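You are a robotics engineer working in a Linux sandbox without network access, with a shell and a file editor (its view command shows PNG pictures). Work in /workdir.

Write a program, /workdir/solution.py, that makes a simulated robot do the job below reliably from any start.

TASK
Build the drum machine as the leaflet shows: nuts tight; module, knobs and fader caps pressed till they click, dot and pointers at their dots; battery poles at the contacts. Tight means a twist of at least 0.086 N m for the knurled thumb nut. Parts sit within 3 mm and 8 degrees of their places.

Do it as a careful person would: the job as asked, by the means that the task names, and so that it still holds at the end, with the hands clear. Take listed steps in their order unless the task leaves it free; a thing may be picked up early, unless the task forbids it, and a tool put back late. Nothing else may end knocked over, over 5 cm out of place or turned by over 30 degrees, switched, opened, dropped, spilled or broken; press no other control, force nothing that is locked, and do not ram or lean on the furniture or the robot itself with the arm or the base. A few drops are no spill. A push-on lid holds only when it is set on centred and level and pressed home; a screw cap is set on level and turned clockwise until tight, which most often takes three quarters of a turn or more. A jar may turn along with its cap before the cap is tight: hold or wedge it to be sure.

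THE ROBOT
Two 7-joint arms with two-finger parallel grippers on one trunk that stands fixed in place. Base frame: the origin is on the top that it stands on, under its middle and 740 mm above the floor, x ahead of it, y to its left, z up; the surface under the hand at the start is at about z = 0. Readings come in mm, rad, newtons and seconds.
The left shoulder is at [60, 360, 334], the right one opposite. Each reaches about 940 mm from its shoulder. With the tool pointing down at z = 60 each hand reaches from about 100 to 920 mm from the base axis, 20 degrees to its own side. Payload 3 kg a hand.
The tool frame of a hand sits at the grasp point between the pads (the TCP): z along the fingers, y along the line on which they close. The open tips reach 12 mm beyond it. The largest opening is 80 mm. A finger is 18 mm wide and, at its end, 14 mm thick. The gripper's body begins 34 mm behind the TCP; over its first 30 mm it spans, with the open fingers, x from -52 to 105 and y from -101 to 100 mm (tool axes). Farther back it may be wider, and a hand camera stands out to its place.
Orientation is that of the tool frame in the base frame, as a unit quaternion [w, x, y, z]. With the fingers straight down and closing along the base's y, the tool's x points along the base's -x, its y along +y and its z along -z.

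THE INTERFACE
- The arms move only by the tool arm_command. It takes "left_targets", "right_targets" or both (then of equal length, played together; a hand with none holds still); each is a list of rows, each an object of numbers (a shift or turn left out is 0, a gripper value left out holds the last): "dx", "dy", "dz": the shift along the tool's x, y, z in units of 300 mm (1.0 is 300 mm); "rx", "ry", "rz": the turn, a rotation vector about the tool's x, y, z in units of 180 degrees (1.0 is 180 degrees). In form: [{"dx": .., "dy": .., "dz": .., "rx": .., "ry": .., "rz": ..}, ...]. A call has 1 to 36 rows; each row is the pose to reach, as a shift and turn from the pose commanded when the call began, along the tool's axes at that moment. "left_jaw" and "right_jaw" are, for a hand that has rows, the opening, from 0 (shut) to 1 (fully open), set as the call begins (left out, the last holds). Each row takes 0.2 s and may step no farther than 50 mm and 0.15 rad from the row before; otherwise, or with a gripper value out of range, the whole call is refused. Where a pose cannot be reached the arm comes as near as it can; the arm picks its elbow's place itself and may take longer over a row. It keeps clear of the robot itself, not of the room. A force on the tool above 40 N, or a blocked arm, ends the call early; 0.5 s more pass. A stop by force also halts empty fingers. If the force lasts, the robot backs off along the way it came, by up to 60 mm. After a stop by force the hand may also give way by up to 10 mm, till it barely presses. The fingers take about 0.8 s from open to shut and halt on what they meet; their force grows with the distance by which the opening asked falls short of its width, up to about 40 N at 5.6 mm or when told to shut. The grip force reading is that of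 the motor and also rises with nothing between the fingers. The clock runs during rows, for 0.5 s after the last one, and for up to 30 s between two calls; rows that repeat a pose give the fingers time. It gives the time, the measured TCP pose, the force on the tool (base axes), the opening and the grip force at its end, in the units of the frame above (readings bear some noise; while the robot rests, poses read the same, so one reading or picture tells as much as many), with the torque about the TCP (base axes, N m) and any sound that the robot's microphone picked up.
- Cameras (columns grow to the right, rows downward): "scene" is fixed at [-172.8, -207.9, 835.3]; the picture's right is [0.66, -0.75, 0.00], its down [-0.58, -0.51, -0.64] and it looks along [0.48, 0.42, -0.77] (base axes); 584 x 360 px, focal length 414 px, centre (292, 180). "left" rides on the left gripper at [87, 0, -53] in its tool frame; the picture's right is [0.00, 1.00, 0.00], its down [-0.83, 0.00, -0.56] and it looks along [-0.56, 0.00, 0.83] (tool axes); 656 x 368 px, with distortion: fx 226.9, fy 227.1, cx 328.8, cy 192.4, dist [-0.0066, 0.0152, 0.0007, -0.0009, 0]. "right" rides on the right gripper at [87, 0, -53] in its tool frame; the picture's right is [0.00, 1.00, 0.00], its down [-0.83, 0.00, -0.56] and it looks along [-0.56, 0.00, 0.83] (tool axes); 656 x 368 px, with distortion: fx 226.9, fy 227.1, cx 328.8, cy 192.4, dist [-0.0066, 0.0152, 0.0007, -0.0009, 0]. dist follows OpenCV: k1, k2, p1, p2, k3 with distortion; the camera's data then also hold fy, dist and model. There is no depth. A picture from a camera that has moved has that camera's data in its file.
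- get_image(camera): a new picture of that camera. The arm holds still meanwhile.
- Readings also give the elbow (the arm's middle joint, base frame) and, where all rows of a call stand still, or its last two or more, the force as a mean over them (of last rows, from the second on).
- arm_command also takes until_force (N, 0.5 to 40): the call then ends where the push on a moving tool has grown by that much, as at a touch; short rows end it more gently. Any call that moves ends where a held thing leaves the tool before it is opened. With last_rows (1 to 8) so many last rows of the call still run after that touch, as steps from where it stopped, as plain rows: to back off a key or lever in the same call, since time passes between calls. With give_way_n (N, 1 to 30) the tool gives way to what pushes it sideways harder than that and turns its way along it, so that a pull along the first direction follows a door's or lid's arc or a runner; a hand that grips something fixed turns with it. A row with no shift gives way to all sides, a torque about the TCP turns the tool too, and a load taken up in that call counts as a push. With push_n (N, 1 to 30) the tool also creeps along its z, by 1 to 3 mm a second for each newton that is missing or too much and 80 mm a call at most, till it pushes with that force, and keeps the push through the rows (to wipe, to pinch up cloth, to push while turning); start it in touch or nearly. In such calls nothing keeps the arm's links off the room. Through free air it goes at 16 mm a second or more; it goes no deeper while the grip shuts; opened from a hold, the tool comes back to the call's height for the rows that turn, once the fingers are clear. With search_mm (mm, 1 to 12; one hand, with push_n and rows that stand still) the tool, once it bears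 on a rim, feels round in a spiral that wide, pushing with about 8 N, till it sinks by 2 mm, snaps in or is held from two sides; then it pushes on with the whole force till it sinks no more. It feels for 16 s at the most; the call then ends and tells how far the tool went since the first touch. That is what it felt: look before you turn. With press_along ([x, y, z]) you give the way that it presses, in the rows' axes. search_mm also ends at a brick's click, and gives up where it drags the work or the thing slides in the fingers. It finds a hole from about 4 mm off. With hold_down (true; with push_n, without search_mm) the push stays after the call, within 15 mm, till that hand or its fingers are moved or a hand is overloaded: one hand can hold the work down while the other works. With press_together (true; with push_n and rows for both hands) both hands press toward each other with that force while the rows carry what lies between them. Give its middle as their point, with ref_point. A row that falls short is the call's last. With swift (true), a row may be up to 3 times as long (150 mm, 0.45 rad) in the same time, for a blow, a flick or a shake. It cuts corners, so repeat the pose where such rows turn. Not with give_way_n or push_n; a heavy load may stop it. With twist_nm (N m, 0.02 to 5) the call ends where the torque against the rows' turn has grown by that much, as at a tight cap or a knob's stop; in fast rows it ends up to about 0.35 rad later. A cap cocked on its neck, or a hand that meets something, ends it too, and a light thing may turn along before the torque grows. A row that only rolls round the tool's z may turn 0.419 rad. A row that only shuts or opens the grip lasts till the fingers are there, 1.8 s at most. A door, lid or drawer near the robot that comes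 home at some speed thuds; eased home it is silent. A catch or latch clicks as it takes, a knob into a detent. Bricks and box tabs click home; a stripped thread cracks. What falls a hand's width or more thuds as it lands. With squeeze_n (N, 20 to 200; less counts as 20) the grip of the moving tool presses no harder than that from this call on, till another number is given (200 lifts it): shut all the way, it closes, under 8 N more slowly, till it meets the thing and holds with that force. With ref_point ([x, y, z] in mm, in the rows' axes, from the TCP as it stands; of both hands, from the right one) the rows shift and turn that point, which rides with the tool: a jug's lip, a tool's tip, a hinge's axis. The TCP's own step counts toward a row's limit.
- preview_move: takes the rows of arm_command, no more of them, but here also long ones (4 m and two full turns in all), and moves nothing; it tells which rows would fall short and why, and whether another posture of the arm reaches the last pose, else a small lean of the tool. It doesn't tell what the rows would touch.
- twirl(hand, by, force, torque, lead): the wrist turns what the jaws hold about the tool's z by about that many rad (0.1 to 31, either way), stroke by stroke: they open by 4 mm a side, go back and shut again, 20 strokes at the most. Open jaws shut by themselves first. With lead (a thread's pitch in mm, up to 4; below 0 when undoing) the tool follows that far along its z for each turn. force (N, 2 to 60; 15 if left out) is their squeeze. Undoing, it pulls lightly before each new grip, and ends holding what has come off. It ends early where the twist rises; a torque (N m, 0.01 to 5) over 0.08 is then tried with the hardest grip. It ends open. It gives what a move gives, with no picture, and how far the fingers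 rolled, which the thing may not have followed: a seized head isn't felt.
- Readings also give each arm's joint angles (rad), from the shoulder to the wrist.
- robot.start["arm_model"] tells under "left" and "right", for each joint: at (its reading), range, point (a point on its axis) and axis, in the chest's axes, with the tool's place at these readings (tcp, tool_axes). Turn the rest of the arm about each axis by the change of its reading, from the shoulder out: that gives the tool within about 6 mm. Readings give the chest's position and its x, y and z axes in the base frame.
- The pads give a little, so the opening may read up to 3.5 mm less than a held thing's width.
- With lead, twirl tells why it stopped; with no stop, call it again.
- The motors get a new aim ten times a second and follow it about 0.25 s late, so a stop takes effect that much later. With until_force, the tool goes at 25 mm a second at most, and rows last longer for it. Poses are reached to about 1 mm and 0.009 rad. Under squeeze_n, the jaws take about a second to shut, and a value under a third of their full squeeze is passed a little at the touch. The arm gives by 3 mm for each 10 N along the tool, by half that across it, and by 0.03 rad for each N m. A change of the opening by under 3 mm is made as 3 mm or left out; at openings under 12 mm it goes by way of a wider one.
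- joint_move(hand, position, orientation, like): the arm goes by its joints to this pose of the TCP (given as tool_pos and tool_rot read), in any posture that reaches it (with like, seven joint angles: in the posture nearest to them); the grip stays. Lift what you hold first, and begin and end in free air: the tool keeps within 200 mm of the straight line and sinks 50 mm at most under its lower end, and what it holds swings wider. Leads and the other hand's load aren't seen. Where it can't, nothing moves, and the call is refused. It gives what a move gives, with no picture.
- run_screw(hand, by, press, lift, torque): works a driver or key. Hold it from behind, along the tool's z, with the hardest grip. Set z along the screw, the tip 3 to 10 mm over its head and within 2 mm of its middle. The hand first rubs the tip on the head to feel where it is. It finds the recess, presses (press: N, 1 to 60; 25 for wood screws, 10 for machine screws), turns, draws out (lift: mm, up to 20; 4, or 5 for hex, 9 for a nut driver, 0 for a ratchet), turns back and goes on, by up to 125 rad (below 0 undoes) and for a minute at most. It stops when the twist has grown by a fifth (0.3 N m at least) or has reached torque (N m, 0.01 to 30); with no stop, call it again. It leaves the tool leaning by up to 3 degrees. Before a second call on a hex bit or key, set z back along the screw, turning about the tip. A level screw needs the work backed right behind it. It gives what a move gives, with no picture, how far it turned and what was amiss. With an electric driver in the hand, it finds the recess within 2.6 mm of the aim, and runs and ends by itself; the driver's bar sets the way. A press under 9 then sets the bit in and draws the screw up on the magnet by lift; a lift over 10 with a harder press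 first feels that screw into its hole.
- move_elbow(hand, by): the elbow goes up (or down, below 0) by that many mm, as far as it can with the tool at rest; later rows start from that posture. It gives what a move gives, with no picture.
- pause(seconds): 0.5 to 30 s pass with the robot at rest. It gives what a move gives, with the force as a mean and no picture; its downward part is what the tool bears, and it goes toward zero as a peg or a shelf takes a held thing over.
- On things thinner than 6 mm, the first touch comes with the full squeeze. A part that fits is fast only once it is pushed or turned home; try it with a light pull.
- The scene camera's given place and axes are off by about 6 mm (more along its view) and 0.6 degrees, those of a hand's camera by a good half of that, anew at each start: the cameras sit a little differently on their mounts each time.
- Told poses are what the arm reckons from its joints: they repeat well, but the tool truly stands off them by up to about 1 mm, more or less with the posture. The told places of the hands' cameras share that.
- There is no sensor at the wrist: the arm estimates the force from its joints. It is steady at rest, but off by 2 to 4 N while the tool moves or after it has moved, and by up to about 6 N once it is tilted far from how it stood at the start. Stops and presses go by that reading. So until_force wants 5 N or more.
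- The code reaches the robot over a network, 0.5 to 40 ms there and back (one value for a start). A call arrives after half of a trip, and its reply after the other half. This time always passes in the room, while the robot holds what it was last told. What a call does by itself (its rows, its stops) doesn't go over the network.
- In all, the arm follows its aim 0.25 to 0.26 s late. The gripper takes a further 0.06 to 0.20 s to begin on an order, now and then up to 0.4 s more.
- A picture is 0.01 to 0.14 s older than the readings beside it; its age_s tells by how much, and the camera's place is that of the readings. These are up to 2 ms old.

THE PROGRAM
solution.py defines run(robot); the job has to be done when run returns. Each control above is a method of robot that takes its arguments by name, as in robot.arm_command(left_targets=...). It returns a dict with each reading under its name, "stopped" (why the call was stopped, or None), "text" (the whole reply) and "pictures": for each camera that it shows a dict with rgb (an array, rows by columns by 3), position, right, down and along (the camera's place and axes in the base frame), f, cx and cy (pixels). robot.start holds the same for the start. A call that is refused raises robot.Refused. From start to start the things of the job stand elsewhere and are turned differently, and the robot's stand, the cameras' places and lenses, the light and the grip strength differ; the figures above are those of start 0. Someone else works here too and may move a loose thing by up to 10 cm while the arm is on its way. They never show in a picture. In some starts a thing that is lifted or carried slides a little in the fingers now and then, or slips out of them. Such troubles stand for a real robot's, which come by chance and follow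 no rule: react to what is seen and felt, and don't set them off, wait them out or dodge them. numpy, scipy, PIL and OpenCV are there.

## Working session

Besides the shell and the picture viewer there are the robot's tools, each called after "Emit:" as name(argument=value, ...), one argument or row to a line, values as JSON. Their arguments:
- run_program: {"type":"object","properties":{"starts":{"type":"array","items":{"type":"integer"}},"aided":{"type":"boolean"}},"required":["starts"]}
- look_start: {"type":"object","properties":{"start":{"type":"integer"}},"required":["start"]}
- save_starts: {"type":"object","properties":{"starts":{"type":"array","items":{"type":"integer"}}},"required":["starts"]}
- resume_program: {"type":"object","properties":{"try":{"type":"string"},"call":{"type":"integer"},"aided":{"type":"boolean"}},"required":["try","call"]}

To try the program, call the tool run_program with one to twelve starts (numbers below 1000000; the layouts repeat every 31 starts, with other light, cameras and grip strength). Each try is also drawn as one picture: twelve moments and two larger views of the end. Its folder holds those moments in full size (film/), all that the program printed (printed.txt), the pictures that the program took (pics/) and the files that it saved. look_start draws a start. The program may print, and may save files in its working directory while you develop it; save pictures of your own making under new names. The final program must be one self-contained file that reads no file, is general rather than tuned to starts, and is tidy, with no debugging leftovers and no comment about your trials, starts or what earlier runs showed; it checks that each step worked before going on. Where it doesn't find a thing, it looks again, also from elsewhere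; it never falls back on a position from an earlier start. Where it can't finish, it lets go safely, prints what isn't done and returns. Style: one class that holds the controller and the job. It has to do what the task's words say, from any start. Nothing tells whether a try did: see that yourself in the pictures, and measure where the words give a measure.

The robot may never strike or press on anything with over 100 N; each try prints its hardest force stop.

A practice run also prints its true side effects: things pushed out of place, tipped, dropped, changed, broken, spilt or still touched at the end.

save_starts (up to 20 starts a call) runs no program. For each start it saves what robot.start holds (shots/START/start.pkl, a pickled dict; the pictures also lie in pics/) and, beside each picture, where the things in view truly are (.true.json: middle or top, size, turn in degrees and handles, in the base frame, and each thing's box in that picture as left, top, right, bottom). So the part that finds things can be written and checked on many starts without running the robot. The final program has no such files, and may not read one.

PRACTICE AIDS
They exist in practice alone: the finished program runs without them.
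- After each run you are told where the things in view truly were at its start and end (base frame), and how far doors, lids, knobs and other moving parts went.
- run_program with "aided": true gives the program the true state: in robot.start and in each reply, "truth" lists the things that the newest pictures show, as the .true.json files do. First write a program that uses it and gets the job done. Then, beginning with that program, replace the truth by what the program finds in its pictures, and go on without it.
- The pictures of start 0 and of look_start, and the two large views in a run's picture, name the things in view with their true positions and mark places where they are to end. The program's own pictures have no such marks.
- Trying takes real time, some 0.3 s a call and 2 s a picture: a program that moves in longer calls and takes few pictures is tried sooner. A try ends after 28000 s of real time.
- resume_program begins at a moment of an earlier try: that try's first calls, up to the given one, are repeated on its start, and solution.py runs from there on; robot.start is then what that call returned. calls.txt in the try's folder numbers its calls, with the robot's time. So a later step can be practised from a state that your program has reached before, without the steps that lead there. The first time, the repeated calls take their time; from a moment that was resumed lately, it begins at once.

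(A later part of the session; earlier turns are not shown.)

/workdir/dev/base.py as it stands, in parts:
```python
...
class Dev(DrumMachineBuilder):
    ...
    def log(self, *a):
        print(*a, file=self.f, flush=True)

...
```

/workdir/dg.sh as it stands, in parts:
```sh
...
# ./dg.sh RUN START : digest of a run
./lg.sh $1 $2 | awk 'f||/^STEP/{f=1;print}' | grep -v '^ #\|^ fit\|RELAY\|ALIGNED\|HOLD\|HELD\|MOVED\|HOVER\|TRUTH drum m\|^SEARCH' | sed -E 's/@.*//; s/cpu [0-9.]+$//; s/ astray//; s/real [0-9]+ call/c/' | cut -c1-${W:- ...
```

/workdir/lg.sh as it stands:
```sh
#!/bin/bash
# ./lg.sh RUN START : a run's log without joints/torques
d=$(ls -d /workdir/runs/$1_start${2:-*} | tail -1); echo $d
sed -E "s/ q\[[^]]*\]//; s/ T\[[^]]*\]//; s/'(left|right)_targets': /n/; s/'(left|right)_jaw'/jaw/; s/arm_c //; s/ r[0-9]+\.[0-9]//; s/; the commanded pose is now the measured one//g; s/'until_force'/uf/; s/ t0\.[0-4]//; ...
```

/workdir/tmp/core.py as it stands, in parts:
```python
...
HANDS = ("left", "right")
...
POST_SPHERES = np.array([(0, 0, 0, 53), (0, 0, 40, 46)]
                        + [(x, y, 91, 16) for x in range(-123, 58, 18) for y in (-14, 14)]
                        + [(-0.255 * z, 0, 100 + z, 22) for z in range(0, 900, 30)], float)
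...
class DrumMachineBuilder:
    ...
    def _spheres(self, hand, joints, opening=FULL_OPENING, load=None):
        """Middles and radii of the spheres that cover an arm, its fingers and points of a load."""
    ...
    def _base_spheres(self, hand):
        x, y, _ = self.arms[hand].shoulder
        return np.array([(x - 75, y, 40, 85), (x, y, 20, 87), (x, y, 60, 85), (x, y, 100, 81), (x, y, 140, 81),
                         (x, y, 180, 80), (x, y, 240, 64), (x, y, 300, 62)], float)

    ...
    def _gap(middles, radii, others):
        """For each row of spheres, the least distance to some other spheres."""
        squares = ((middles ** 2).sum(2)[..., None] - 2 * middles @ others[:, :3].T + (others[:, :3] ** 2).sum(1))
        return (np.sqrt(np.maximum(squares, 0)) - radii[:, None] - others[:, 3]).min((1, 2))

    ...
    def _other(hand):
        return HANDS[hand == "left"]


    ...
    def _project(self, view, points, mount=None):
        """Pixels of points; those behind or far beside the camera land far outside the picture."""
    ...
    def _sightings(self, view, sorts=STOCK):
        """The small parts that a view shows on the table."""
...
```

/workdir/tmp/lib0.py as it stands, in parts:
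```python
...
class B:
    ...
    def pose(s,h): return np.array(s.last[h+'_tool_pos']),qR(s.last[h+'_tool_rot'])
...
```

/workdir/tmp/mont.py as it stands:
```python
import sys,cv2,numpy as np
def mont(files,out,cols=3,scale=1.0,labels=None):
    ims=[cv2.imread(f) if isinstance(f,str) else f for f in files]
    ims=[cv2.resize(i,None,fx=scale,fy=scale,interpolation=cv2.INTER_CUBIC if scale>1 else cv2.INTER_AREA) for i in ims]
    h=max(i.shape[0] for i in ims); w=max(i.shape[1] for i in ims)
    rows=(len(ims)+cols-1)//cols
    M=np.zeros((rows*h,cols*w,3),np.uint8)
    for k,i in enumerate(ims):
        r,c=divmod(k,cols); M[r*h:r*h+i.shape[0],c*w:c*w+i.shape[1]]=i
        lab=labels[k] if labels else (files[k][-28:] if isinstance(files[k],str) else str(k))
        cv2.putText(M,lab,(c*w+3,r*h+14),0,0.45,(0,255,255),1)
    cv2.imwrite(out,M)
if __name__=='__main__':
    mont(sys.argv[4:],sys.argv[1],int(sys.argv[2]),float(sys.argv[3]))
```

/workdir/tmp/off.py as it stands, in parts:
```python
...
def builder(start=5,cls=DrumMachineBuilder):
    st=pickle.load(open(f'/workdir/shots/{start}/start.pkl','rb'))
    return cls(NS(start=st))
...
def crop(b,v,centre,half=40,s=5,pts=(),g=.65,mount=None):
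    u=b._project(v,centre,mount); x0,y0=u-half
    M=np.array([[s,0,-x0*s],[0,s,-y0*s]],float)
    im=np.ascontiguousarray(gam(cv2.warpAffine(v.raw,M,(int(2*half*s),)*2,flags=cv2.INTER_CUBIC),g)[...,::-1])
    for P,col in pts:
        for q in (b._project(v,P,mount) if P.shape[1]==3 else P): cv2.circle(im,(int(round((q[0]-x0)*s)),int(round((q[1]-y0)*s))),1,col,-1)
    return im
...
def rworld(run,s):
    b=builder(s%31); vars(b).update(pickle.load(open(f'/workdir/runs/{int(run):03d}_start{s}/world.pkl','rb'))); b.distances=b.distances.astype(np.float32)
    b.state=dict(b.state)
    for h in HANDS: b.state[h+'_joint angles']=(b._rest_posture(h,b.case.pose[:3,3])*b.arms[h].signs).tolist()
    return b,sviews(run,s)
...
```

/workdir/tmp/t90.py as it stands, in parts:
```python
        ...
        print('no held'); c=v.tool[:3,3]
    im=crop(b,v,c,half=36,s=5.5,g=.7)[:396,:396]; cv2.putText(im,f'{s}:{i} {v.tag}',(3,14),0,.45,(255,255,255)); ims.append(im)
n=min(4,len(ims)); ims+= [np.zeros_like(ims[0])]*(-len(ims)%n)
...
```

```bash
cd /workdir && grep -c . runs/048_start230/log.txt; grep -n 'heard' runs/048_start230/log.txt | sed -E 's/(#[0-9]+).*(heard.*)/\1 \2/' | cut -c1-150 | head; ./lg.sh 048 230 | grep 'ONSEAT nut\|INSERTED nut\|^STEP 1[01]' | sed -E 's/real.*//' | head -24 | cut -c1-110; echo; for d in runs/04[1-8]_start*; do awk -v d=${d#runs/} '/INSERTED nut/{print d, (prev ~ /STOP/ ? "touch":"free"), $4, pz, pf} {prev=$0; if (match($0,/-> \[[^]]*\]/)) {n=split(substr($0,RSTART+4,RLENGTH-5),a," "); pz=a[n]}; if (match($0,/F\[[^]]*\]/)) {n=split(substr($0,RSTART+2,RLENGTH-3),a," "); pf=a[n]}}' $d/log.txt; done > tmp/nuts.txt; awk '{print $2}' tmp/nuts.txt | sort | uniq -c; sort -k4 -n tmp/nuts.txt | awk '{printf "%s/%s/%s/%s ", substr($2,1,1),$3,$4,$5} END{print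 ""}'
```

```text
3457
98:  #67 heard: snap
 INSERTED nut foot-rest 1.0 off [0.04 0.35 5.51 0.2 -0.12 0.25]
 ONSEAT nut [-0.38 -0.19 0.03 0. 0. 0. ]
STEP 10 nut yellow t455 
 INSERTED nut foot-rest -0.4 off [-0.33 0.11 4.09 0.11 0.11 -0.11]
STEP 10 nut yellow t672 
 ONSEAT nut [-0.03 -0.58 -0.48 0. 0. 0. ]
STEP 10 nut yellow t882 
 ONSEAT nut [0.33 -0.65 0.71 0. 0. 0. ]
STEP 10 nut yellow t1103 
 ONSEAT nut [-0.11 -0.16 -0.46 0. 0. 0. ]
STEP 10 nut yellow t1339 
STEP 10 nut yellow t1353 
 ONSEAT nut [-0.01 -0.18 -0.22 0. 0. 0. ]
STEP 10 nut yellow t1573 
 ONSEAT nut [-0.06 -0.03 0.02 0. 0. 0. ]
STEP 10 nut yellow t1818 
 ONSEAT nut [-0.45 -0.68 0.07 0. 0. 0. ]
STEP 10 nut yellow t2066 
 ONSEAT nut [0.46 -0.03 0.08 0. 0. 0. ]
STEP 10 nut yellow t2337 
 ONSEAT nut [-0.6 -0.31 -0.38 0. 0. 0. ]
STEP 10 nut yellow t2627 
 ONSEAT nut [0.31 -0.2 0.04 0. 0. 0. ]
STEP 10 nut yellow t2940 

     15 free
    101 touch
f/-2.1/55.9/10.8 f/-0.4/56.9/-1.4 t/-0.6/57.8/0.9 t/1.0/57.8/-0.6 t/1.0/58./3.5 t/0.6/58./0.5 t/-0.4/58./0.6 t/0.5/58.1/-5.5 t/-0.2/58.1/2.9 t/-0.2/58.1/2.2 t/0.5/58.2/0.5 t/0.4/58.2/1.3 t/0.4/58.2/0.7 f/-0.1/58.2/1.2 t/-0.5/58.2/0.6 t/-0.1/58.2/1.8 t/-0.5/58.2/0.7 t/0.8/58.2/-0.3 t/0.6/58.3/1.9 t/1.1/58.3/2.1 t/0.5/58.3/2.5 t/-0.4/58.3/1.2 t/-0.1/58.3/1.1 t/0.5/58.4/1.3 t/0.4/58.4/1.8 t/-0.3/58.4/0.9 t/-0.6/58.4/2.1 t/0.0/58.4/4.2 t/1.0/58.4/2.0 t/0.1/58.4/1.8 t/-0.2/58.4/2.9 t/-0.3/58.4/0.0 f/1.2/58.4/2.5 t/-0.3/58.4/-0.8 t/0.6/58.4/-1.2 t/0.3/58.4/-0.4 t/0.5/58.4/0.8 t/0.1/58.4/1.7 t/-0.1/58.5/1.4 t/0.2/58.5/1.4 t/0.6/58.5/0.9 t/0.9/58.5/3.1 f/-0.3/58.5/2.4 t/0.9/58.5/2.5 t/0.2/58.5/0.1 t/0.4/58.5/0.5 t/0.2/58.5/0.9 t/-0.2/58.5/0.7 t/0.3/58.5/0.1 t/0.5/58.5/1.5 f/0.7/58.6/3.1 t/0.4/58.6/-0.4 f/0.2/58.6/2.8 t/0.7/58.6/1.4 f/0.5/58.6/3.2 t/0.4/58.6/1.6 t/0.0/58.6/2.1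 t/-0.4/58.6/2.3 t/0.2/58.6/-0.6 f/-0.0/58.7/3.3 t/-0.2/58.7/1.3 t/0.3/58.7/2.6 t/-0.1/58.7/2.6 t/0.3/58.7/1.4 t/0.3/58.7/-0.1 t/0.5/58.7/0.7 t/0.7/58.7/0.3 t/0.3/58.7/0.6 t/0.3/58.7/-0.8 t/0.4/58.7/0.0 t/0.9/58.7/0.0 t/0.2/58.7/0.1 f/0.9/58.7/3.6 t/1.0/58.7/1.3 t/0.6/58.7/0.6 t/0.2/58.8/-4.1 t/1.0/58.8/1.6 t/0.1/58.8/1.4 t/0.2/58.8/0.4 t/1.3/58.8/0.4 t/1.0/58.8/1.7 t/0.3/58.8/-1.4 t/0.5/58.8/2.2 t/0.6/58.8/2.4 t/-0.3/58.8/-0.8 t/0.3/58.8/-0.6 t/0.6/58.8/-0.2 t/0.3/58.9/0.6 t/1.4/58.9/0.3 f/0.8/58.9/1.9 f/0.1/58.9/0.8 t/0.6/58.9/1.3 t/0.1/58.9/1.1 t/0.6/58.9/1.1 t/-0.1/58.9/2.0 t/0.3/58.9/1.2 f/-0.2/58.9/2.1 t/0.0/58.9/0.5 t/0.9/58.9/-0.8 t/-0.1/58.9/-0.8 t/0.6/58.9/1.0 f/1.2/59./6.8 t/0.6/59./1.8 f/0.4/59./3.1 t/0.0/59./0.8 t/-0.4/59./0.4 t/0.9/59.1/-0.9 t/-0.0/59.1/1.9 t/0.2/59.2/0.0 t/0.3/59.4/-1.8 t/-0.3/59.7/1.8 t/1.0/59.8/0.7 t/0.3/60./-1.0 t/0.4/60./1.9 t/0.6/60.2/0.8 t/0.4/62.9/0.3 
```

```bash
cd /workdir && sed -n 290,299p runs/048_start230/calls.txt | cut -c1-160; ./lg.sh 048 230 | awk '/^STEP 9/{f=1} /^STEP 10/{g++} f&&g<2' | grep -v "squeeze_n': 20,\|jaw: 26.4\|twirl" | head -70 | cut -c1-170; cat > tmp/t112.py <<'EOF'
from off import *
b,V=rworld(48,230); ims=[]
for i in (56,57,58,59,60,61,62,63,64,65):
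    v=V[i]; b.mount[v.camera]=v.mount
    c=v.tool[:3,3]-[0,0,9] if v.held or 'grasp' in v.tag else np.r_[v.tool[:2,3],8 if 'hover' in v.tag else 47]
    im=crop(b,v,c,half=45,s=3.2,g=.7); cv2.putText(im,f"{i} {v.tag}",(2,12),0,.45,(255,255,255)); ims.append(im)
cv2.imwrite('a.png',np.vstack([np.hstack(ims[:5]),np.hstack(ims[5:])]))
EOF
cd tmp && python3 t112.py
```

```text
290 468.0 s joint_move
291 469.6 s joint_move
292 470.3 s arm_command
293 470.3 s get_image
294 472.1 s arm_command
295 473.2 s arm_command
296 474.4 s arm_command
297 475.5 s arm_command
298 477.0 s arm_command
299 477.9 s arm_command
STEP 9 nut yellow t335 real 400 call 231
 HOVER right [243.03 -80.41 0. ] y-0.0 grip [0. 0. 15.] y90.0 t0.0 w 29 cost 0.2
 #232 joint l {} -> [328.3 795.2 663.4] y54.5 t5.9 F[-0.3, -0.6, -0.5] w36.2 g0.1 t338 
 #233 joint r {} -> [243.2 -80.7 89.7] y89.7 F[0.2, -1.3, -0.2] w25.9 g0.1 t340 
 #234 r {n1} -> [243.2 -80.8 89.8] y89.7 F[0.3, -1.4, 0.1] w25.9 g0.2 t340 
 #235 pic 53 right hover nut
 fit 2 2 [242.9 -80.13 0. ] y-0.0 d [-0.13 0.29 0. 0. 0. 0. ] 46 0.96
 fit 1 2 [242.9 -80.11 0. ] y-0.0 d [0. 0.02 0. 0. 0. 0. ] 24 1.0
 #236 r {uf: 12, n4, jaw: 29.4} -> [243.4 -80.7 15.2] y89.7 F[-0.5, -0.5, -0.3] w29.0 g0.0 t344 
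 #237 r {'squeeze_n': 200, n1, jaw: 0.0} -> [243.4 -80.7 15.2] y90.2 F[-0.6, -1.0, 0.0] w17.0 g25.2 t345 
 #238 pic 54 right grasp nut
 fit 2 2 [244.14 -80.49 0.63] y-0.0 d [0.3 0.13 -0.22 0. 0. 0. ] 31 0.84
 fit 1 2 [244.14 -80.53 0.7 ] y-0.0 d [0. -0.04 0.07 0. 0. 0. ] 24 1.0
 HELD [-0.74 -0.17 14.5 ] y90.2
 REFUSED arm_command {n2} the nut slipped out of the fingers
TROUBLE attempt the nut slipped out of the fingers @ ['_fetch', '_pick_up', '_pick_up', '_line', '_play', '_call', '_call']
SLIP nut from [244.14 -80.53] at [242.9 -80.4 90. ]
 #239 r {n3} -> [243. -80.3 119.8] y90.2 F[-0.8, -1.6, -1.4] w0.0 g19.5 t347 
SEARCH ('nut', 'yellow') [('right', np.float64(243.0), np.float64(-80.3), 300.0)]
 #240 joint r {} -> [242.6 -31.5 210.6] y89.9 t29.8 F[-0.6, -0.1, -0.8] w0.0 g19.6 t349 
 #241 pic 55 right search
NEW nut yellow [362.95 -86.47] 0.89
 TRUTH knurled thumb nut [495.0, 108.0, 6.0] -173.0 0 [0.0, 12.0]
 TRUTH knurled thumb nut [361.0, -86.0, 6.0] 154.0 180 [0.0, 12.0]
 TRUTH knurled thumb nut [352.0, -200.0, 6.0] 118.0 0 [0.0, 12.0]
 TRUTH knurled thumb nut [270.0, -147.0, 6.0] 170.0 0 [0.0, 12.0]
STEP 9 nut yellow t349 real 417 call 241
 HOVER right [353.22 -200.53 0. ] y-0.0 grip [0. 0. 15.] y180.0 t0.0 w 29 cost 0.5
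 #242 joint r {} -> [353.7 -200.5 90.5] y-180.0 F[-0.5, -1.5, 0.1] w0.0 g19.3 t354 
 #243 r {n1} -> [353.6 -200.4 90.4] y179.9 F[-0.6, -1.6, 0.1] w0.0 g19.5 t355 
 #244 pic 56 right hover nut
 fit 2 2 [353.12 -200.1 0. ] y-0.0 d [-0.11 0.43 0. 0. 0. 0. ] 48 1.0
 fit 1 2 [352.8 -200.19 0. ] y-0.0 d [-0.32 -0.09 0. 0. 0. 0. ] 24 1.0
 #245 r {uf: 12, n4, jaw: 29.4} -> [352.7 -200.2 14.5] y179.9 F[0.6, -2.3, 0.2] w29.0 g0.0 t359 
 #246 r {'squeeze_n': 200, n1, jaw: 0.0} -> [352.7 -200.3 14.4] y179.9 F[0.7, -2.2, 0.2] w17.1 g24.8 t360 
 #247 pic 57 right grasp nut
 fit 2 2 [353.25 -200.04 0.74] y-0.0 d [-0.07 -0.21 -0.11 0. 0. 0. ] 31 0.84
 fit 1 2 [353.3 -200.08 0.82] y-0.0 d [0.05 -0.04 0.08 0. 0. 0. ] 24 1.0
 HELD [-0.6 -0.22 13.58] y179.9
 #248 r {n2} -> [352.4 -200.3 90.3] y-180.0 F[-0.8, -1.4, -0.8] w17.1 g24.7 t361 
 #249 joint l {} -> [298. 766.4 692.8] y54.5 t6.9 F[0.5, -0.4, -2.0] w36.2 g0.0 t363 
 #250 joint r {} -> [383.2 172.8 88.3] y-123.3 F[-0.2, -1.1, -0.9] w17.1 g24.7 t365 
 #251 r {n1} -> [383.3 172.5 88.4] y-123.4 F[-0.3, -1.1, -0.5] w17.1 g25.0 t366 
 #252 pic 58 right seat nut
 fit 2 2 [383.63 173.05 74.85] y56.7 d [-0.27 0.18 0.03 0. 0. 0. ] 30 0.81
 fit 1 2 [383.62 173.06 74.91] y56.7 d [-0.01 0.01 0.06 0. 0. 0. ] 24 1.0
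 HOLD nut [0.14 -0.09 0.09 0. 0. -0. ] True
 fit 2 3 [303.06 84.94 0. ] y-93.4 d [0.01 0.05 0. 0. 0. -0.33] 122 0.73
 fit 1 6 [302.95 85.01 -0.29] y-93.5 d [-0.1 0.07 -0.29 -0.03 -0.1 -0.08] 89 0.98
 #253 r {uf: 12, n3} -> [383.1 172. 63.9] y-123.4 F[-1.0, -0.9, 0.0] w17.1 g24.9 t368 
 #254 r {n3} -> [382.9 171.6 63.9] y-123.4 F[-0.7, 0.4, -0.4] w17.1 g24.5 t369 
 ALIGNED [0.16 0.15 0.39 -0.15 0.02 -0.25]
 #255 r {uf: 9, n5} -> [383.1 172.1 57.8] y-123.4 F[-0.3, -0.8, -0.6] w17.0 g25.0 t370 STOP stopped in row 5 (right hand): TOUCH 
 INSERTED nut foot-rest 1.0 off [0.04 0.35 5.51 0.2 -0.12 0.25]
 #257 r {n1} -> [382.9 172. 55.5] y-123.4 F[-0.8, -0.9, -0.8] w26.9 g0.0 t372 
 #279 r {n1, jaw: 36.8} -> [382.6 172.5 55.7] y117.2 F[-0.5, -1.5, -0.9] w36.8 g0.0 t454 
 #280 r {n4} -> [382.4 172.7 97. ] y117.2 F[-0.7, 0.4, -1.1] w36.8 g0.1 t455 
 #281 pic 59 right verify nut
 fit 2 3 [303.52 85.25 0. ] y-93.3 d [0.57 0.24 0. 0. 0. 0.22] 155 0.83
 fit 1 6 [303.49 85.34 0.09] y-93.4 d [-0.04 0.09 0.09 0.04 0.06 -0.06] 123 0.97
 fit 2 2 [383.42 172.58 39.04] y-93.4 d [-0.36 -0.18 -0.03 0. 0. 0. ] 37 0.77
 fit 1 2 [383.4 172.57 39.1 ] y-93.4 d [-0.02 -0.01 0.05 0. 0. 0. ] 24 1.0
 ONSEAT nut [-0.38 -0.19 0.03 0. 0. 0. ]
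 TRUTH drum machine case [303.0, 85.0, 26.0] -93.0 0 [0.0, 52.0]
 TRUTH knurled thumb nut [383.0, 173.0, 45.0] 154.0 0 [39.0, 51.0]
STEP 10 nut yellow t455 real 576 call 281
 HOVER right [362.95 -86.47 0. ] y-0.0 grip [0. 0. 15.] y-120.0 t0.0 w 29 cost 0.9
 #282 joint r {} -> [363. -86.2 89.9] y-120.2 F[-0.9, -1.1, -0.1] w36.8 g0.1 t460 
 #283 r {n1} -> [363. -86.1 89.8] y-120.3 F[-0.7, -1.2, 0.1] w36.8 g0.0 t460 
 #284 pic 60 right hover nut
```

View /workdir/tmp/a.png

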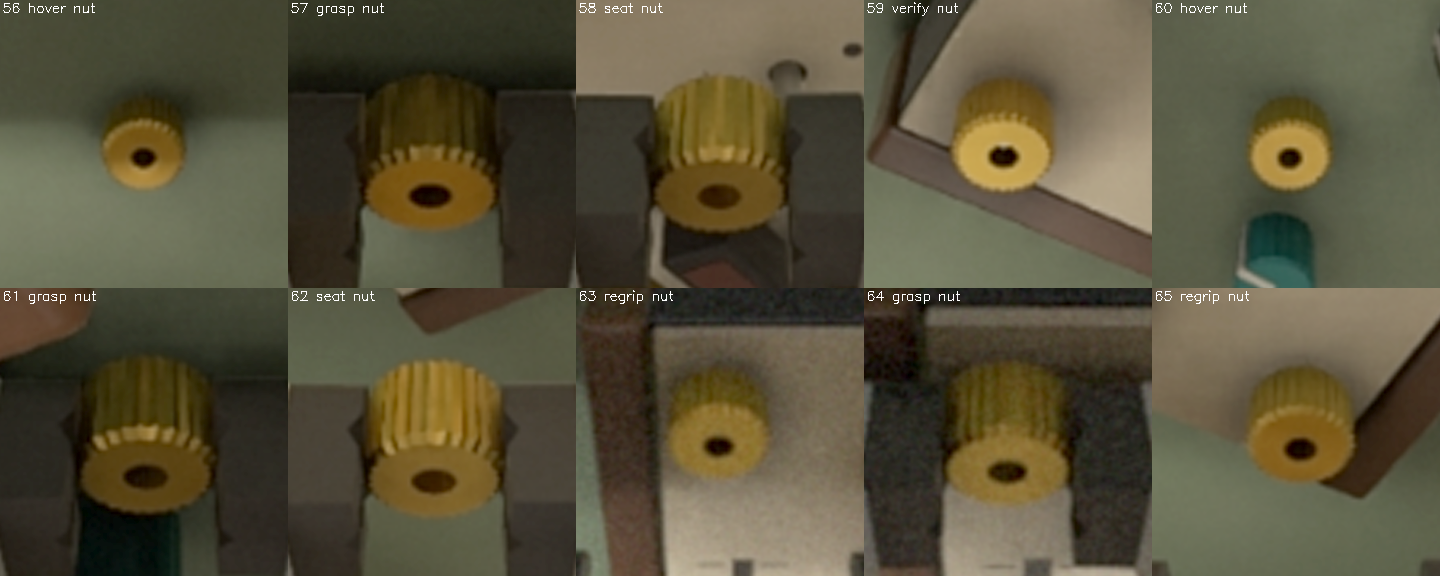

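```bash
cd /workdir && ./lg.sh 048 238 | grep -v ' fit \|^ #' | sed -E 's/@.*//; s/real [0-9]+ call//' | cut -c1-200 | head -50; echo; ./lg.sh 048 236 | grep -v ' fit \|^ #' | grep 'LOOSE\|TROUBLE\|SEARCH\|EXAM\|NEW\|GONE\|real time' | sed -E 's/@.*//' | cut -c1-200 | head -20
```

```text
/workdir/runs/048_start238
FOUND case ('[351.87 -6.28 0. ] y-174.4', np.float64(0.9474885844748858))
CAL 8 [352.96 -8.3 0. ] y-174.4 [-2.36 -2.08 -3.21 -0.32 -0.02 -0.02] 1980 0.91
CAL 5 [352.14 -8.65 0. ] y-174.2 [0.32 0.8 2.76 0.19 0.08 -0.22] 1276 0.91
FOUND plate None
 TRUTH drum machine case [353.0, -9.0, 26.0] -174.0 0 [0.0, 52.0]
LOOSE 16 [('knob', 'black', 2.2), ('knob', 'black', 2.0)]
STEP 0 module purple t83  53
SEARCH ('module', 'purple') ()
EXAMINED True module [494.36 296.84 10.3 ] up [0. 0. 1.] astray False cpu 4.7
 TRUTH sound module [495.0, 297.0, 8.0] 47.0 0 [0.0, 15.0]
TROUBLE attempt neither hand can bring the module to its seat 
STEP 0 module purple t138  84
TROUBLE attempt neither hand can bring the module to its seat 
STEP 0 module purple t170  100
TROUBLE attempt neither hand can bring the module to its seat 
STEP 0 module purple t197  116
TROUBLE attempt neither hand can bring the module to its seat 
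STEP 0 module purple t230  132
TROUBLE attempt neither hand can bring the module to its seat 
STEP 0 module purple t258  148
TROUBLE attempt neither hand can bring the module to its seat 
STEP 0 module purple t290  164
TROUBLE attempt neither hand can bring the module to its seat 
STEP 0 module purple t318  180
TROUBLE attempt neither hand can bring the module to its seat 
STEP 0 module purple t350  196
TROUBLE attempt neither hand can bring the module to its seat 
STEP 0 module purple t379  212
TROUBLE attempt neither hand can bring the module to its seat 
STEP 0 module purple t412  228
TROUBLE attempt neither hand can bring the module to its seat 
STEP 0 module purple t439  244
TROUBLE attempt neither hand can bring the module to its seat 
STEP 0 module purple t472  260
TROUBLE attempt neither hand can bring the module to its seat 
STEP 0 module purple t499  276
TROUBLE attempt neither hand can bring the module to its seat 
STEP 0 module purple t530  291
TROUBLE attempt neither hand can bring the module to its seat 
STEP 0 module purple t558  307
TROUBLE attempt neither hand can bring the module to its seat 
STEP 0 module purple t591  323
TROUBLE attempt neither hand can bring the module to its seat 
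STEP 0 module purple t619  339
TROUBLE attempt neither hand can bring the module to its seat 
STEP 0 module purple t652  355
TROUBLE attempt neither hand can bring the module to its seat 
STEP 0 module purple t680  371
TROUBLE attempt neither hand can bring the module to its seat 

LOOSE 12 [('plate', 'cream', 1.0), ('pad', 'yellow', 1.2), ('pad', 'red', 1.0), ('pad', 'yellow', 0.7), ('cap', 'orange', 0.7), ('knob', 'teal', 0.6), ('pad', 'blue', 0.4), ('pad', 'red', 0.4)]
EXAMINED True battery [457.37 413.06 8.55] up [0. 0. 1.] astray False cpu 7.0
NEW nut yellow [495.03 -293.81] 0.9
NEW knob black [358.23 -122. ] 0.87
NEW knob black [409.3 -124.4] 0.86
NEW nut yellow [114.74 -97.01] 0.82
NEW knob teal [280.4 -289.94] 0.93
GONE knob teal [304.55 -117.02]
NEW knob teal [336.64 -205.24] 0.94
NEW knob black [174.43 -128. ] 0.64
GONE knob black [174.43 -128. ]
TROUBLE attempt the left hand did not arrive: it fell short 
SEARCH ('pad', 'blue') ()
NEW nut yellow [466.62 -80.62] 0.8
EXAMINED False pad [327.52 -323.82 8.8 ] up [0. 0. 1.] astray False cpu 1.0
EXAMINED False pad [412.25 -303. 8.8 ] up [0. 0. 1.] astray False cpu 1.0
TROUBLE attempt no blue pad is to be seen 
SEARCH ('pad', 'blue') ()
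EXAMINED False pad [412.02 -303.8 8.8 ] up [0. 0. 1.] astray False cpu 0.9
TROUBLE attempt no blue pad is to be seen 
```

```bash
cd /workdir/tmp && cat > t113.py <<'EOF'
from off import *
b,V=rworld(48,236); ims=[]
P=np.array([98,-236,9.])
for k in V.meta[:80]:
    if k.tag not in('survey','search'): continue
    v=V[k.index]; b.mount[v.camera]=v.mount; u=b._project(v,P)
    if 0<u[0]<656 and 0<u[1]<368 and len(ims)<12:
        im=crop(b,v,P,half=50,s=2.4,g=.8); S=[(round(x.score,2)) for x in b._sightings(v,[('pad','blue')]) if np.hypot(*(x.pose[:2,3]-P[:2]))<30]
        cv2.putText(im,f"{k.index} {v.tag} {v.camera[0]} {v.centre.round()} {S}".replace('np.float64',''),(2,12),0,.33,(255,255,255)); ims.append(im)
while len(ims)<12: ims.append(ims[0]*0)
cv2.imwrite('a.png',np.vstack([np.hstack(ims[:6]),np.hstack(ims[6:])]))
EOF
python3 t113.py
```

```text
(no output)
```

View /workdir/tmp/a.png

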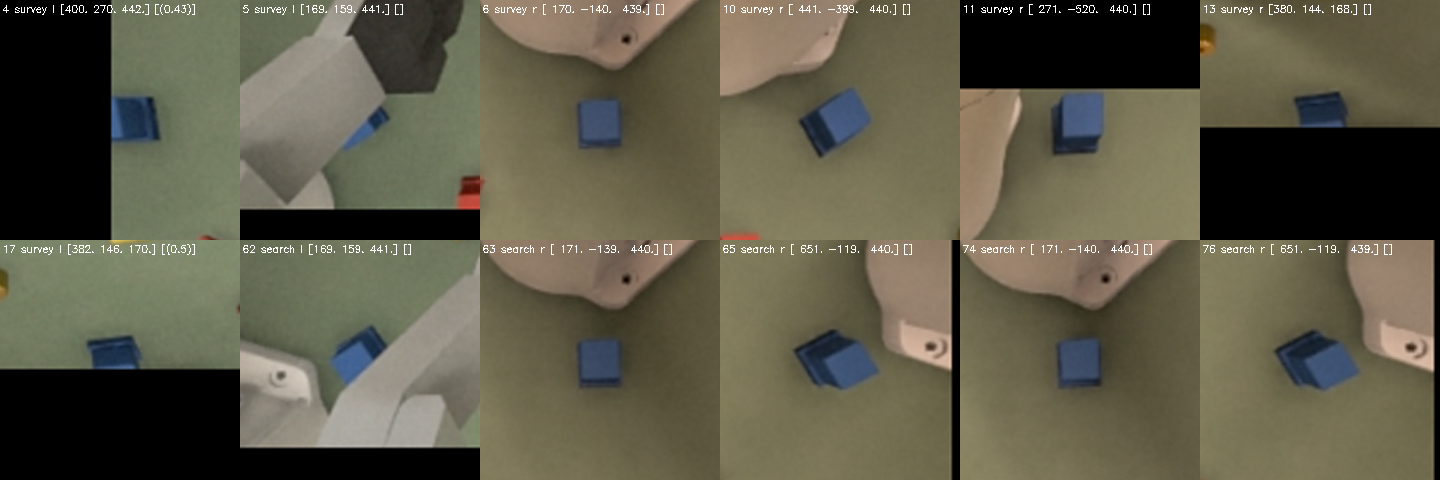

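```bash
cd /workdir/tmp && cat > t114.py <<'EOF'
from off import *
import glob
for d in sorted(glob.glob('/workdir/runs/04[678]_start*')):
    run,s=d.split('/')[-1].split('_start'); s=int(s)
    b,V=rworld(run,s); out=[]
    for h in HANDS:
        K=[k for k in V.meta[:12] if k.camera==h and k.tag=='survey']; m=[]
        for k in K:
            v=V[k.index]; logs=np.log(v.rgb[::2,::2]+6); r,bl=logs[...,0]-logs[...,1],logs[...,2]-logs[...,1]
            c,R,B=np.histogram2d(r.ravel(),bl.ravel(),60,[(-.6,.3),(-.9,.1)]); i,j=np.unravel_index(ndimage.gaussian_filter(c,1.5).argmax(),c.shape); m.append((R[i],B[j]))
        m=np.array(m); out.append(f"{h[0]} used {b.table_tint[h][:2]} modes r{m[:,0]} b{m[:,1]}")
    bad=any(np.hypot(*(b.table_tint[h][:2]-0))>0 for h in HANDS)
    print(s,' | '.join(out) if s in(236,238,232,208) else [b.table_tint[h][:2] for h in HANDS])
EOF
python3 t114.py | sed 's/array//g'
```

```text
155 [([-0.1 , -0.28], dtype=float32), ([-0.04, -0.31], dtype=float32)]
165 [([-0.09, -0.24], dtype=float32), ([-0.08, -0.24], dtype=float32)]
171 [([-0.08, -0.31], dtype=float32), ([-0.05, -0.31], dtype=float32)]
188 [([-0.09, -0.31], dtype=float32), ([-0.07, -0.32], dtype=float32)]
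190 [([-0.11, -0.23], dtype=float32), ([-0.13, -0.22], dtype=float32)]
192 [([-0.05, -0.33], dtype=float32), ([-0.  , -0.35], dtype=float32)]
195 [([-0.07, -0.31], dtype=float32), ([-0.07, -0.32], dtype=float32)]
204 [([-0.07, -0.28], dtype=float32), ([-0.12, -0.26], dtype=float32)]
206 [([-0.15, -0.25], dtype=float32), ([-0.08, -0.32], dtype=float32)]
208 l used [-0.1  -0.31] modes r[-0.11  0.01  0.06  0.07 -0.11 -0.11] b[-0.32 -0.15 -0.22 -0.22 -0.32 -0.32] | r used [-0.08 -0.31] modes r[-0.09 -0.09  0.09  0.09 -0.09 -0.09] b[-0.32 -0.32 -0.22 -0.22 -0.32 -0.32]
209 [([-0.08, -0.29], dtype=float32), ([-0.11, -0.25], dtype=float32)]
210 [([-0.01, -0.37], dtype=float32), ([-0.13, -0.28], dtype=float32)]
218 [([-0.16, -0.21], dtype=float32), ([-0.11, -0.23], dtype=float32)]
220 [([-0.11, -0.27], dtype=float32), ([-0.09, -0.29], dtype=float32)]
222 [([-0.08, -0.28], dtype=float32), ([-0.1 , -0.26], dtype=float32)]
224 [([-0.03, -0.34], dtype=float32), ([-0.09, -0.3 ], dtype=float32)]
228 [([-0.13, -0.23], dtype=float32), ([-0.1 , -0.24], dtype=float32)]
230 [([-0.1 , -0.25], dtype=float32), ([-0.07, -0.3 ], dtype=float32)]
232 l used [-0.07 -0.31] modes r[-0.08  0.04  0.1   0.1  -0.08 -0.08] b[-0.32 -0.13 -0.22 -0.2  -0.32 -0.32] | r used [-0.08 -0.29] modes r[-0.09 -0.09  0.09  0.09 -0.09 -0.09] b[-0.3 -0.3 -0.2 -0.2 -0.3 -0.3]
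234 [([ 0.03, -0.13], dtype=float32), ([-0.03, -0.32], dtype=float32)]
236 l used [-0.09 -0.28] modes r[-0.11  0.01  0.07  0.07 -0.11 -0.11] b[-0.28 -0.12 -0.18 -0.18 -0.28 -0.28] | r used [-0.33 -0.51] modes r[0.04 0.04 0.22 0.21 0.04 0.04] b[-0.35 -0.35 -0.25 -0.25 -0.35 -0.35]
238 l used [ 0.03 -0.15] modes r[ 0.01  0.01  0.07  0.07 -0.11 -0.11] b[-0.15 -0.15 -0.22 -0.22 -0.32 -0.32] | r used [-0.07 -0.31] modes r[-0.08 -0.08  0.1   0.1  -0.08 -0.08] b[-0.32 -0.32 -0.22 -0.23 -0.32 -0.33]
242 [([-0.07, -0.28], dtype=float32), ([-0.08, -0.27], dtype=float32)]
244 [([-0.06, -0.3 ], dtype=float32), ([-0.08, -0.28], dtype=float32)]
```

```bash
cd /workdir && grep -n '#27[5-9] \|#28[0-3] \|#29[6-9] \|#30[0-3] ' runs/048_start224/log.txt | sed -E 's/ T\[[^]]*\]//; s/ F\[[^]]*\]//; s/ +/ /g' | cut -c1-420; echo; grep '#20[01] \|#21[01] ' runs/048_start228/log.txt | sed -E 's/ T\[[^]]*\]//; s/ F\[[^]]*\]//; s/ +/ /g' | cut -c1-420; echo; ./lg.sh 048 242 | grep -B7 -A3 'above 40\|40 N' | cut -c1-220 | head -24; echo; ./lg.sh 048 234 | awk '/^STEP 16/{f=1} /^STEP 17/{f=0} f' | grep -v '^ #' | cut -c1-120 | tail -52
```

```text
460: #275 arm_c l {'left_targets': 3} -> [ 11.9 -123.7 93.2] y90.1 t0.2 w37.8 g0.0 q[-0.35 0.91 -1.26 2.34 1.22 0.92 2.25] t480 r1.4 
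461: #276 arm_c l {'left_targets': 1} -> [ 12.3 -123.8 93.2] y90.1 t0.1 w37.8 g0.1 q[-0.35 0.91 -1.26 2.34 1.22 0.92 2.25] t481 r0.4 
462: #277 pic 54 left hover pad
464: #278 arm_c l {'until_force': 12, 'left_targets': 4, 'left_jaw': 42.0} -> [ 14.9 -125.3 27.5] y90.1 t0.1 w41.9 g0.0 q[-0.36 1.2 -1.19 2.27 1.5 1.05 2.17] t485 r1.9 left hand out of reach, approached as far as the arm can: row 3 (row 3: the arm would meet the robot's body; short by 10.0 mm and 0.0 rad)
466: #279 arm_c l {'left_targets': 1, 'left_jaw': 46.9} -> [ 14.9 -125.3 27.4] y90.1 t0.1 w46.8 g0.1 q[-0.36 1.2 -1.19 2.27 1.5 1.05 2.17] t486 r0.5 
467: #280 arm_c l {'left_targets': 4} -> [ 14.5 -124.5 97.1] y90.1 t0.1 w46.8 g0.1 q[-0.27 1.12 -1.36 2.33 1.36 1.12 2.21] t487 r0.8 
468: #281 arm_c l {'left_targets': 3} -> [ -0.4 -126.3 107. ] y90.1 t0.1 w46.8 g0.0 q[-0.3 1.11 -1.38 2.32 1.33 1.13 2.19] t488 r0.6 left hand out of reach, approached as far as the arm can: row 1 (row 1: the arm would meet the robot's body; short by 9.0 mm and 0.0 rad)
471: #282 arm_c l {'left_targets': 3} -> [ -0.3 -126.3 106.9] y90.1 t0.1 w46.8 g0.1 q[-0.3 1.11 -1.38 2.32 1.33 1.13 2.19] t491 r2.0 left hand out of reach, approached as far as the arm can: row 1 (row 1: the arm would meet the robot's body; short by 27.0 mm and 0.0 rad)
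473: #283 arm_c l {'left_targets': 3} -> [ -0.3 -126.3 106.9] y90.1 t0.1 w46.8 g0.1 q[-0.3 1.11 -1.38 2.32 1.33 1.13 2.19] t492 r0.5 left hand out of reach, approached as far as the arm can: row 1 (row 1: the arm would meet the robot's body; short by 27.0 mm and 0.0 rad)
506: #296 arm_c l {'left_targets': 3} -> [ -0.3 -126.3 106.9] y90.1 t0.1 w46.8 g0.1 q[-0.3 1.11 -1.38 2.32 1.33 1.13 2.19] t520 r2.2 left hand out of reach, approached as far as the arm can: row 1 (row 1: the arm would meet the robot's body; short by 27.0 mm and 0.0 rad)
508: #297 arm_c l {'left_targets': 3} -> [ -0.3 -126.3 106.9] y90.1 t0.1 w46.8 g0.1 q[-0.3 1.11 -1.38 2.32 1.33 1.13 2.19] t521 r0.5 left hand out of reach, approached as far as the arm can: row 1 (row 1: the arm would meet the robot's body; short by 27.0 mm and 0.0 rad)
511: #298 arm_c l {'left_targets': 5} -> [ 3.7 -101.1 145. ] y116.8 t2.2 w46.8 g0.0 q[-0.18 1.05 -1.49 2.4 1.21 1.14 1.77] t525 r2.2 
514: #299 arm_c l {'left_targets': 5} -> [ 14.9 -85. 156.2] y147.4 t1.3 w46.8 g0.0 q[-0.09 0.96 -1.54 2.47 1.16 1.08 1.27] t527 r1.2 
515: #300 arm_c l {'left_targets': 2} -> [ 26.2 -81.9 155.7] y160.7 t0.2 w46.8 g0.0 q[-0.06 0.91 -1.54 2.49 1.15 1.04 1.05] t528 r0.5 
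516: #301 joint l {} -> [112.8 -36.9 142. ] y-123.1 t22.4 w46.8 g0.0 q[ 0.43 0.4 -1.65 2.81 0.06 0.28 0.85] t530 r1.5 
518: #302 joint l {} -> [ 80.1 -72.8 126.8] y-123.3 t23.5 w46.8 g0.1 q[ 0.02 0.4 -1.36 2.72 0. 0.2 0.82] t531 r1.1 
520: #303 joint l {} -> [ 64.2 -88.6 115.1] y-123.3 t23.5 w46.8 g0.0 q[-0.19 0.42 -1.2 2.68 0. 0.16 0.78] t532 r0.6 

 #200 pic 43 left seat pad
 #201 arm_c l {'until_force': 12, 'left_targets': 3} -> [248.8 139.9 70. ] y89.0 t0.1 w27.7 g30.0 q[ 0.8 0.04 -1.55 3.04 0.35 0.11 3.63] t344 r1.8 left hand out of reach, approached as far as the arm can: row 2 (row 2: joint 4, 7 at its end (1 is at the shoulder); short by 7.0 mm and 0.0 rad)
 #210 pic 44 left seat pad
 #211 arm_c l {'until_force': 12, 'left_targets': 3} -> [250. 140. 71.1] y178.7 t0.1 w27.7 g30.3 q[ 0.92 0.04 -1.67 3.03 0.36 0.12 2.06] t355 r1.9 left hand out of reach, approached as far as the arm can: row 2 (row 2: joint 4 at its end (1 is at the shoulder); short by 8.0 mm and 0.0 rad)

 #200 pic 45 left seat pad
 fit 2 3 [360.53 84.89 0. ] y-179.3 d [0.21 0.14 0. 0. 0. 0.02] 180 0.86
 fit 1 6 [360.5 84.81 -0.12] y-179.3 d [-0.03 -0.08 -0.12 -0.04 -0.02 0.01] 162 0.91
 #201 l {uf: 12, n3} -> [359.3 148.8 63.7] y-179.4 F[-0.7, -0.5, -0.4] w27.7 g26.8 t295 head pan, tilt: [-0.003, 1.14]
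 ALIGNED [0.11 0.07 -0.26 -0.03 -0.07 0.19]
 #202 l {uf: 9, n4} -> [359.2 148.5 56.7] y-179.4 F[-0.3, -0.1, 0.1] w27.7 g26.9 t297 head pan, tilt: [-0.003, 1.14]
 INSERTED pad foot-rest -0.2 off [-0.21 -0.37 5.26 0.03 0.07 -0.19]
 #203 l {n1, jaw: 32.7} -> [359. 148.5 57. ] y-179.4 F[-2.4, 0.5, 0.6] w35.8 g0.1 t298 STOP stopped in row 1 (left hand): the force on the tool passed its limit at 40 N head pan, tilt: [-0.003, 1.14] || stopped in row 1 
 #204 l {n4} -> [359.3 149. 96.9] y-179.4 F[-2.4, -0.5, -1.5] w35.8 g0.1 t299 head pan, tilt: [-0.003, 1.14] |
 #205 pic 46 left verify pad
 fit 2 3 [360.38 84.18 0. ] y-179.3 d [-0.12 -0.62 0. 0. 0. 0.03] 205 0.91

 fit 1 3 [345.02 -445.31 0. ] y-73.2 d [0.01 -0.03 0. 0. 0. 0.32] 20 0.87
 fit 2 3 [345.68 -444.05 0.9 ] y-50.1 d [0.04 0.3 0.24 0. 0. -0.38] 9 0.25
 fit 1 3 [345.68 -444.22 0.76] y-48.0 d [-0. -0.17 -0.14 0. 0. 2.06] 4 0.19
 HELD [-2.81 0.04 17. ] y-0.7 t20.0
RELAY left knob
 HOVER left [399.76 -360.32 0. ] y-104.3 grip [0. 0. 17.] y-35.0 t0.0 w 30 cost 0.2
 fit 2 3 [400.94 -360.15 0. ] y-104.1 d [0.18 0.16 0. 0. 0. -3.83] 39 0.83
 fit 1 3 [400.97 -360.15 0. ] y-104.4 d [0.04 -0. 0. 0. 0. -0.25] 23 1.0
 fit 2 3 [401.58 -360.31 0.61] y-102.8 d [0.19 -0.06 0.18 0. 0. 1.64] 28 0.82
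 fit 1 3 [401.54 -360.5 0.35] y-104.3 d [-0.04 -0.19 -0.26 0. 0. -1.52] 21 1.0
 HELD [-0.35 -0.73 16.45] y-37.3
 fit 2 3 [388.78 -167.1 74.87] y-90.3 d [-0.1 0.07 -0.07 -0. -0. -0.76] 28 0.8
 fit 1 3 [388.93 -167.21 74.62] y-92.5 d [0.15 -0.11 -0.25 -0.01 -0. -2.21] 20 1.0
 HOLD knob [0.06 -0.04 -0.32 -0. -0. -0.16] True
 fit 2 3 [321. -114.15 0. ] y-89.4 d [-0.04 -0.08 0. 0. 0. 0.12] 88 0.97
 fit 1 6 [320.91 -113.95 -0.31] y-89.5 d [-0.09 0.2 -0.31 -0.01 -0.04 -0.13] 86 1.0
 ALIGNED [0.23 -0.1 0.02 0.1 -0.24 0.13]
 INSERTED knob foot-rest 0.1 off [-0.03 -0.3 1.38 -0.1 0.24 -0.13]
 fit 2 3 [389.18 -167.68 41.78] y-90.7 d [-0.05 0.04 0.16 -0. -0. -1.06] 28 0.8
 fit 1 3 [389.33 -167.79 41.53] y-93.1 d [0.15 -0.11 -0.25 -0.01 -0. -2.35] 20 1.0
 HOLD knob [0.1 -0.07 0.41 -0. -0. -0.5 ] True
 POINTED [54.41 67.99 41.78] y-0.6
 fit 2 3 [320.99 -114.11 0. ] y-89.4 d [0.08 -0.16 0. 0. 0. 0.09] 90 0.88
 fit 1 6 [320.93 -113.96 -0.25] y-89.5 d [-0.06 0.15 -0.25 -0.01 -0.05 -0.11] 75 0.99
 fit 2 3 [389.41 -167.47 40.61] y-89.6 d [0.08 -0.06 0.29 -0. 0. 3.93] 37 0.79
 fit 1 3 [389.55 -167.58 40.39] y-90.2 d [0.14 -0.1 -0.23 0. -0. -0.56] 23 1.0
 ONSEAT knob None
 fit 2 3 [321.36 -114.06 0. ] y-89.5 d [0.43 -0.09 0. 0. 0. 0.01] 172 0.83
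 fit 1 6 [321.3 -113.92 -0.21] y-89.6 d [-0.06 0.14 -0.21 0. -0.06 -0.05] 144 1.0
 fit 2 3 [389.95 -167.72 40.65] y-89.6 d [-0.06 0.06 0.3 -0. -0. 0.01] 35 0.74
 fit 1 3 [389.98 -167.74 40.53] y-90.1 d [0.03 -0.03 -0.13 0. 0. -0.53] 23 1.0
 ONSEAT knob None
 TRUTH drum machine case [320.0, -114.0, 26.0] -90.0 0 [0.0, 52.0]
 TRUTH teal pointer knob [388.0, -168.0, 49.0] -92.0 0 [40.0, 57.0]
TROUBLE attempt the knob does not sit right @ ['_verify', '_verify', '_misgive']
STEP 16 knob teal t1506 real 2034 call 794
REGRIP
 fit 2 3 [319.84 -113.87 0. ] y-89.7 d [-1.47 0.05 0. 0. 0. -0.13] 112 0.8
 fit 1 6 [319.81 -113.8 0.04] y-89.7 d [-0.03 0.07 0.04 -0.03 -0.01 -0.02] 87 1.0
 fit 2 3 [387.58 -167.8 40.35] y-91.4 d [0.33 0.24 0.27 0. -0. -1.68] 34 0.72
 fit 1 3 [387.62 -167.77 40.39] y-91.5 d [0.05 0.03 0.04 0. -0. -0.14] 23 1.0
 ONSEAT knob [-0.43 -0.31 0.31 0. -0. -2.49]
 fit 2 3 [387.71 -168.31 39.78] y-89.1 d [-0.23 0.38 0.55 -0. 0. 3.11] 26 0.72
 fit 1 3 [387.75 -168.38 39.67] y-90.1 d [0.04 -0.08 -0.11 0. -0. -1.03] 19 0.83
 HELD [-0.58 0.12 17.43] y35.6
 fit 2 3 [319.55 -113.66 0. ] y-89.7 d [-0.26 0.14 0. 0. 0. 0.03] 131 0.83
 fit 1 6 [319.56 -113.67 -0.04] y-89.7 d [0.01 -0.01 -0.04 -0.01 -0.03 -0.02] 103 1.0
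 fit 2 3 [387.02 -167.82 40.16] y-92.1 d [0.06 0.04 0.66 -0. 0. 5.65] 38 0.81
 fit 1 3 [387.2 -167.71 40.29] y-91.8 d [0.18 0.11 0.13 -0. 0. 0.25] 23 1.0
 ONSEAT knob [-0.61 -0.39 0.29 0. -0. -2.4 ]
 TRUTH drum machine case [320.0, -114.0, 26.0] -90.0 0 [0.0, 52.0]
 TRUTH teal pointer knob [388.0, -168.0, 49.0] -92.0 0 [40.0, 57.0]
```

```bash
cd /workdir/tmp && cat > t115.py <<'EOF'
from off import *
import glob,re
num=lambda s:[float(x) for x in re.findall(r'-?\d+\.?\d*(?:e-?\d+)?',s)]
b=builder(7); pole=POST_SPHERES[POST_SPHERES[:,3]==22]; foot=POST_SPHERES[:2]
def gaps(h,q,w):
    m,r=b._spheres(h,np.array([q]),w); o=b._other(h)
    d=np.linalg.norm(m[0][:,None]-pole[:,:3],axis=2)-r[:,None]-22; i,j=np.unravel_index(d.argmin(),d.shape)
    return round(d.min()),i,round(pole[j,2]),round(b._gap(m,r,foot)[0]),round(b._gap(m,r,b._base_spheres(o))[0]),round(b._gap(m[:,8:],r[8:],b._base_spheres(h))[0])
ok=[];seen=set()
for d in sorted(glob.glob('/workdir/runs/04[1-8]_start*')):
    for l in open(d+'/log.txt'):
        m=re.match(r' +#\d+ (arm_c|joint) ([lr]) .* w([-\d.]+) g.* q\[([^]]*)\]',l)
        if not m: continue
        h={'l':'left','r':'right'}[m[2]]; q=num(m[4]); 
        bad="robot's body" in l
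        if not bad and (m[1]!='arm_c' or abs(q[1])<.3): continue
        key=(h,tuple(np.round(q,1)),bad)
        if key in seen: continue
        seen.add(key); g=gaps(h,q,float(m[3]))
        if bad: print(d[14:],h,q,'pole,sphere,z,foot,other,own',*g,'meet' if 'would meet' in l else 'blocked')
        else: ok.append(g)
ok=np.array(ok); print('ok pole',ok[np.argsort(ok[:,0])[:25],:3].tolist())
EOF
python3 t115.py | cut -c1-700
```

```text
041_start117 left [1.85, 0.13, -1.3, 2.83, 1.1, -0.04, 2.15] pole,sphere,z,foot,other,own 268 1 310 348 584 164 meet
041_start119 left [-1.27, 0.75, -0.1, 1.84, -0.88, 0.51, 2.24] pole,sphere,z,foot,other,own 123 4 460 184 25 344 meet
041_start119 left [-1.0, 0.81, -0.36, 2.02, 0.08, -0.05, 0.52] pole,sphere,z,foot,other,own 144 10 130 149 18 340 meet
041_start121 left [-1.12, 0.45, -0.48, 2.43, -0.45, -0.14, 0.83] pole,sphere,z,foot,other,own 18 10 220 85 58 239 blocked
041_start121 left [-1.62, 0.36, 0.01, 2.31, -0.27, 0.36, 0.33] pole,sphere,z,foot,other,own 44 10 280 88 43 281 meet
041_start121 left [-0.26, 1.42, -1.48, 2.32, 1.5, 1.42, 2.07] pole,sphere,z,foot,other,own 41 25 160 74 60 321 meet
042_start126 right [1.33, 0.66, 0.04, 1.95, -0.05, 0.53, -1.74] pole,sphere,z,foot,other,own 120 5 490 178 17 363 meet
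042_start126 left [-0.26, 0.16, 0.65, 2.92, 2.37, -0.14, 1.03] pole,sphere,z,foot,other,own 236 0 310 318 540 46 blocked
042_start126 left [-1.03, 0.08, 1.24, 2.85, 2.86, -0.28, 0.35] pole,sphere,z,foot,other,own 254 0 310 337 569 49 meet
046_start171 left [-1.02, 1.33, -0.64, 0.87, 0.33, 1.15, 1.75] pole,sphere,z,foot,other,own 137 4 310 260 19 487 meet
047_start190 left [0.54, 0.1, -1.37, 2.97, 0.58, 0.18, 1.59] pole,sphere,z,foot,other,own 169 25 100 162 315 115 blocked
047_start204 left [0.44, 0.13, -1.33, 2.95, 0.65, 0.2, 3.18] pole,sphere,z,foot,other,own 110 21 100 106 280 122 blocked
047_start210 left [-0.17, 0.23, 0.82, 2.87, 2.2, -0.2, 1.34] pole,sphere,z,foot,other,own 237 0 310 318 539 73 blocked
047_start210 left [-0.14, 0.22, 0.81, 2.87, 2.18, -0.2, 1.33] pole,sphere,z,foot,other,own 237 0 310 318 538 77 blocked
048_start224 left [-0.36, 1.2, -1.19, 2.27, 1.5, 1.05, 2.17] pole,sphere,z,foot,other,own 47 26 100 33 46 309 meet
048_start224 left [-0.3, 1.11, -1.38, 2.32, 1.33, 1.13, 2.19] pole,sphere,z,foot,other,own 46 25 160 85 55 321 meet
048_start234 left [-0.85, 1.55, -1.1, 0.86, 1.48, 0.96, -0.7] pole,sphere,z,foot,other,own 179 4 280 227 62 500 meet
048_start236 left [0.63, 0.08, -1.34, 2.99, 0.52, 0.15, 3.49] pole,sphere,z,foot,other,own 173 18 100 165 340 108 meet
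ok pole [[5, 14, 160], [5, 14, 160], [11, 6, 490], [14, 6, 490], [15, 9, 220], [15, 9, 310], [17, 9, 250], [17, 9, 250], [18, 9, 280], [18, 9, 220], [18, 14, 100], [18, 9, 310], [19, 9, 250], [20, 23, 220], [20, 9, 220], [20, 9, 250], [20, 9, 250], [20, 9, 220], [21, 9, 220], [22, 9, 280], [23, 5, 490], [24, 14, 160], [25, 5, 490], [25, 23, 220], [25, 9, 280]]
```

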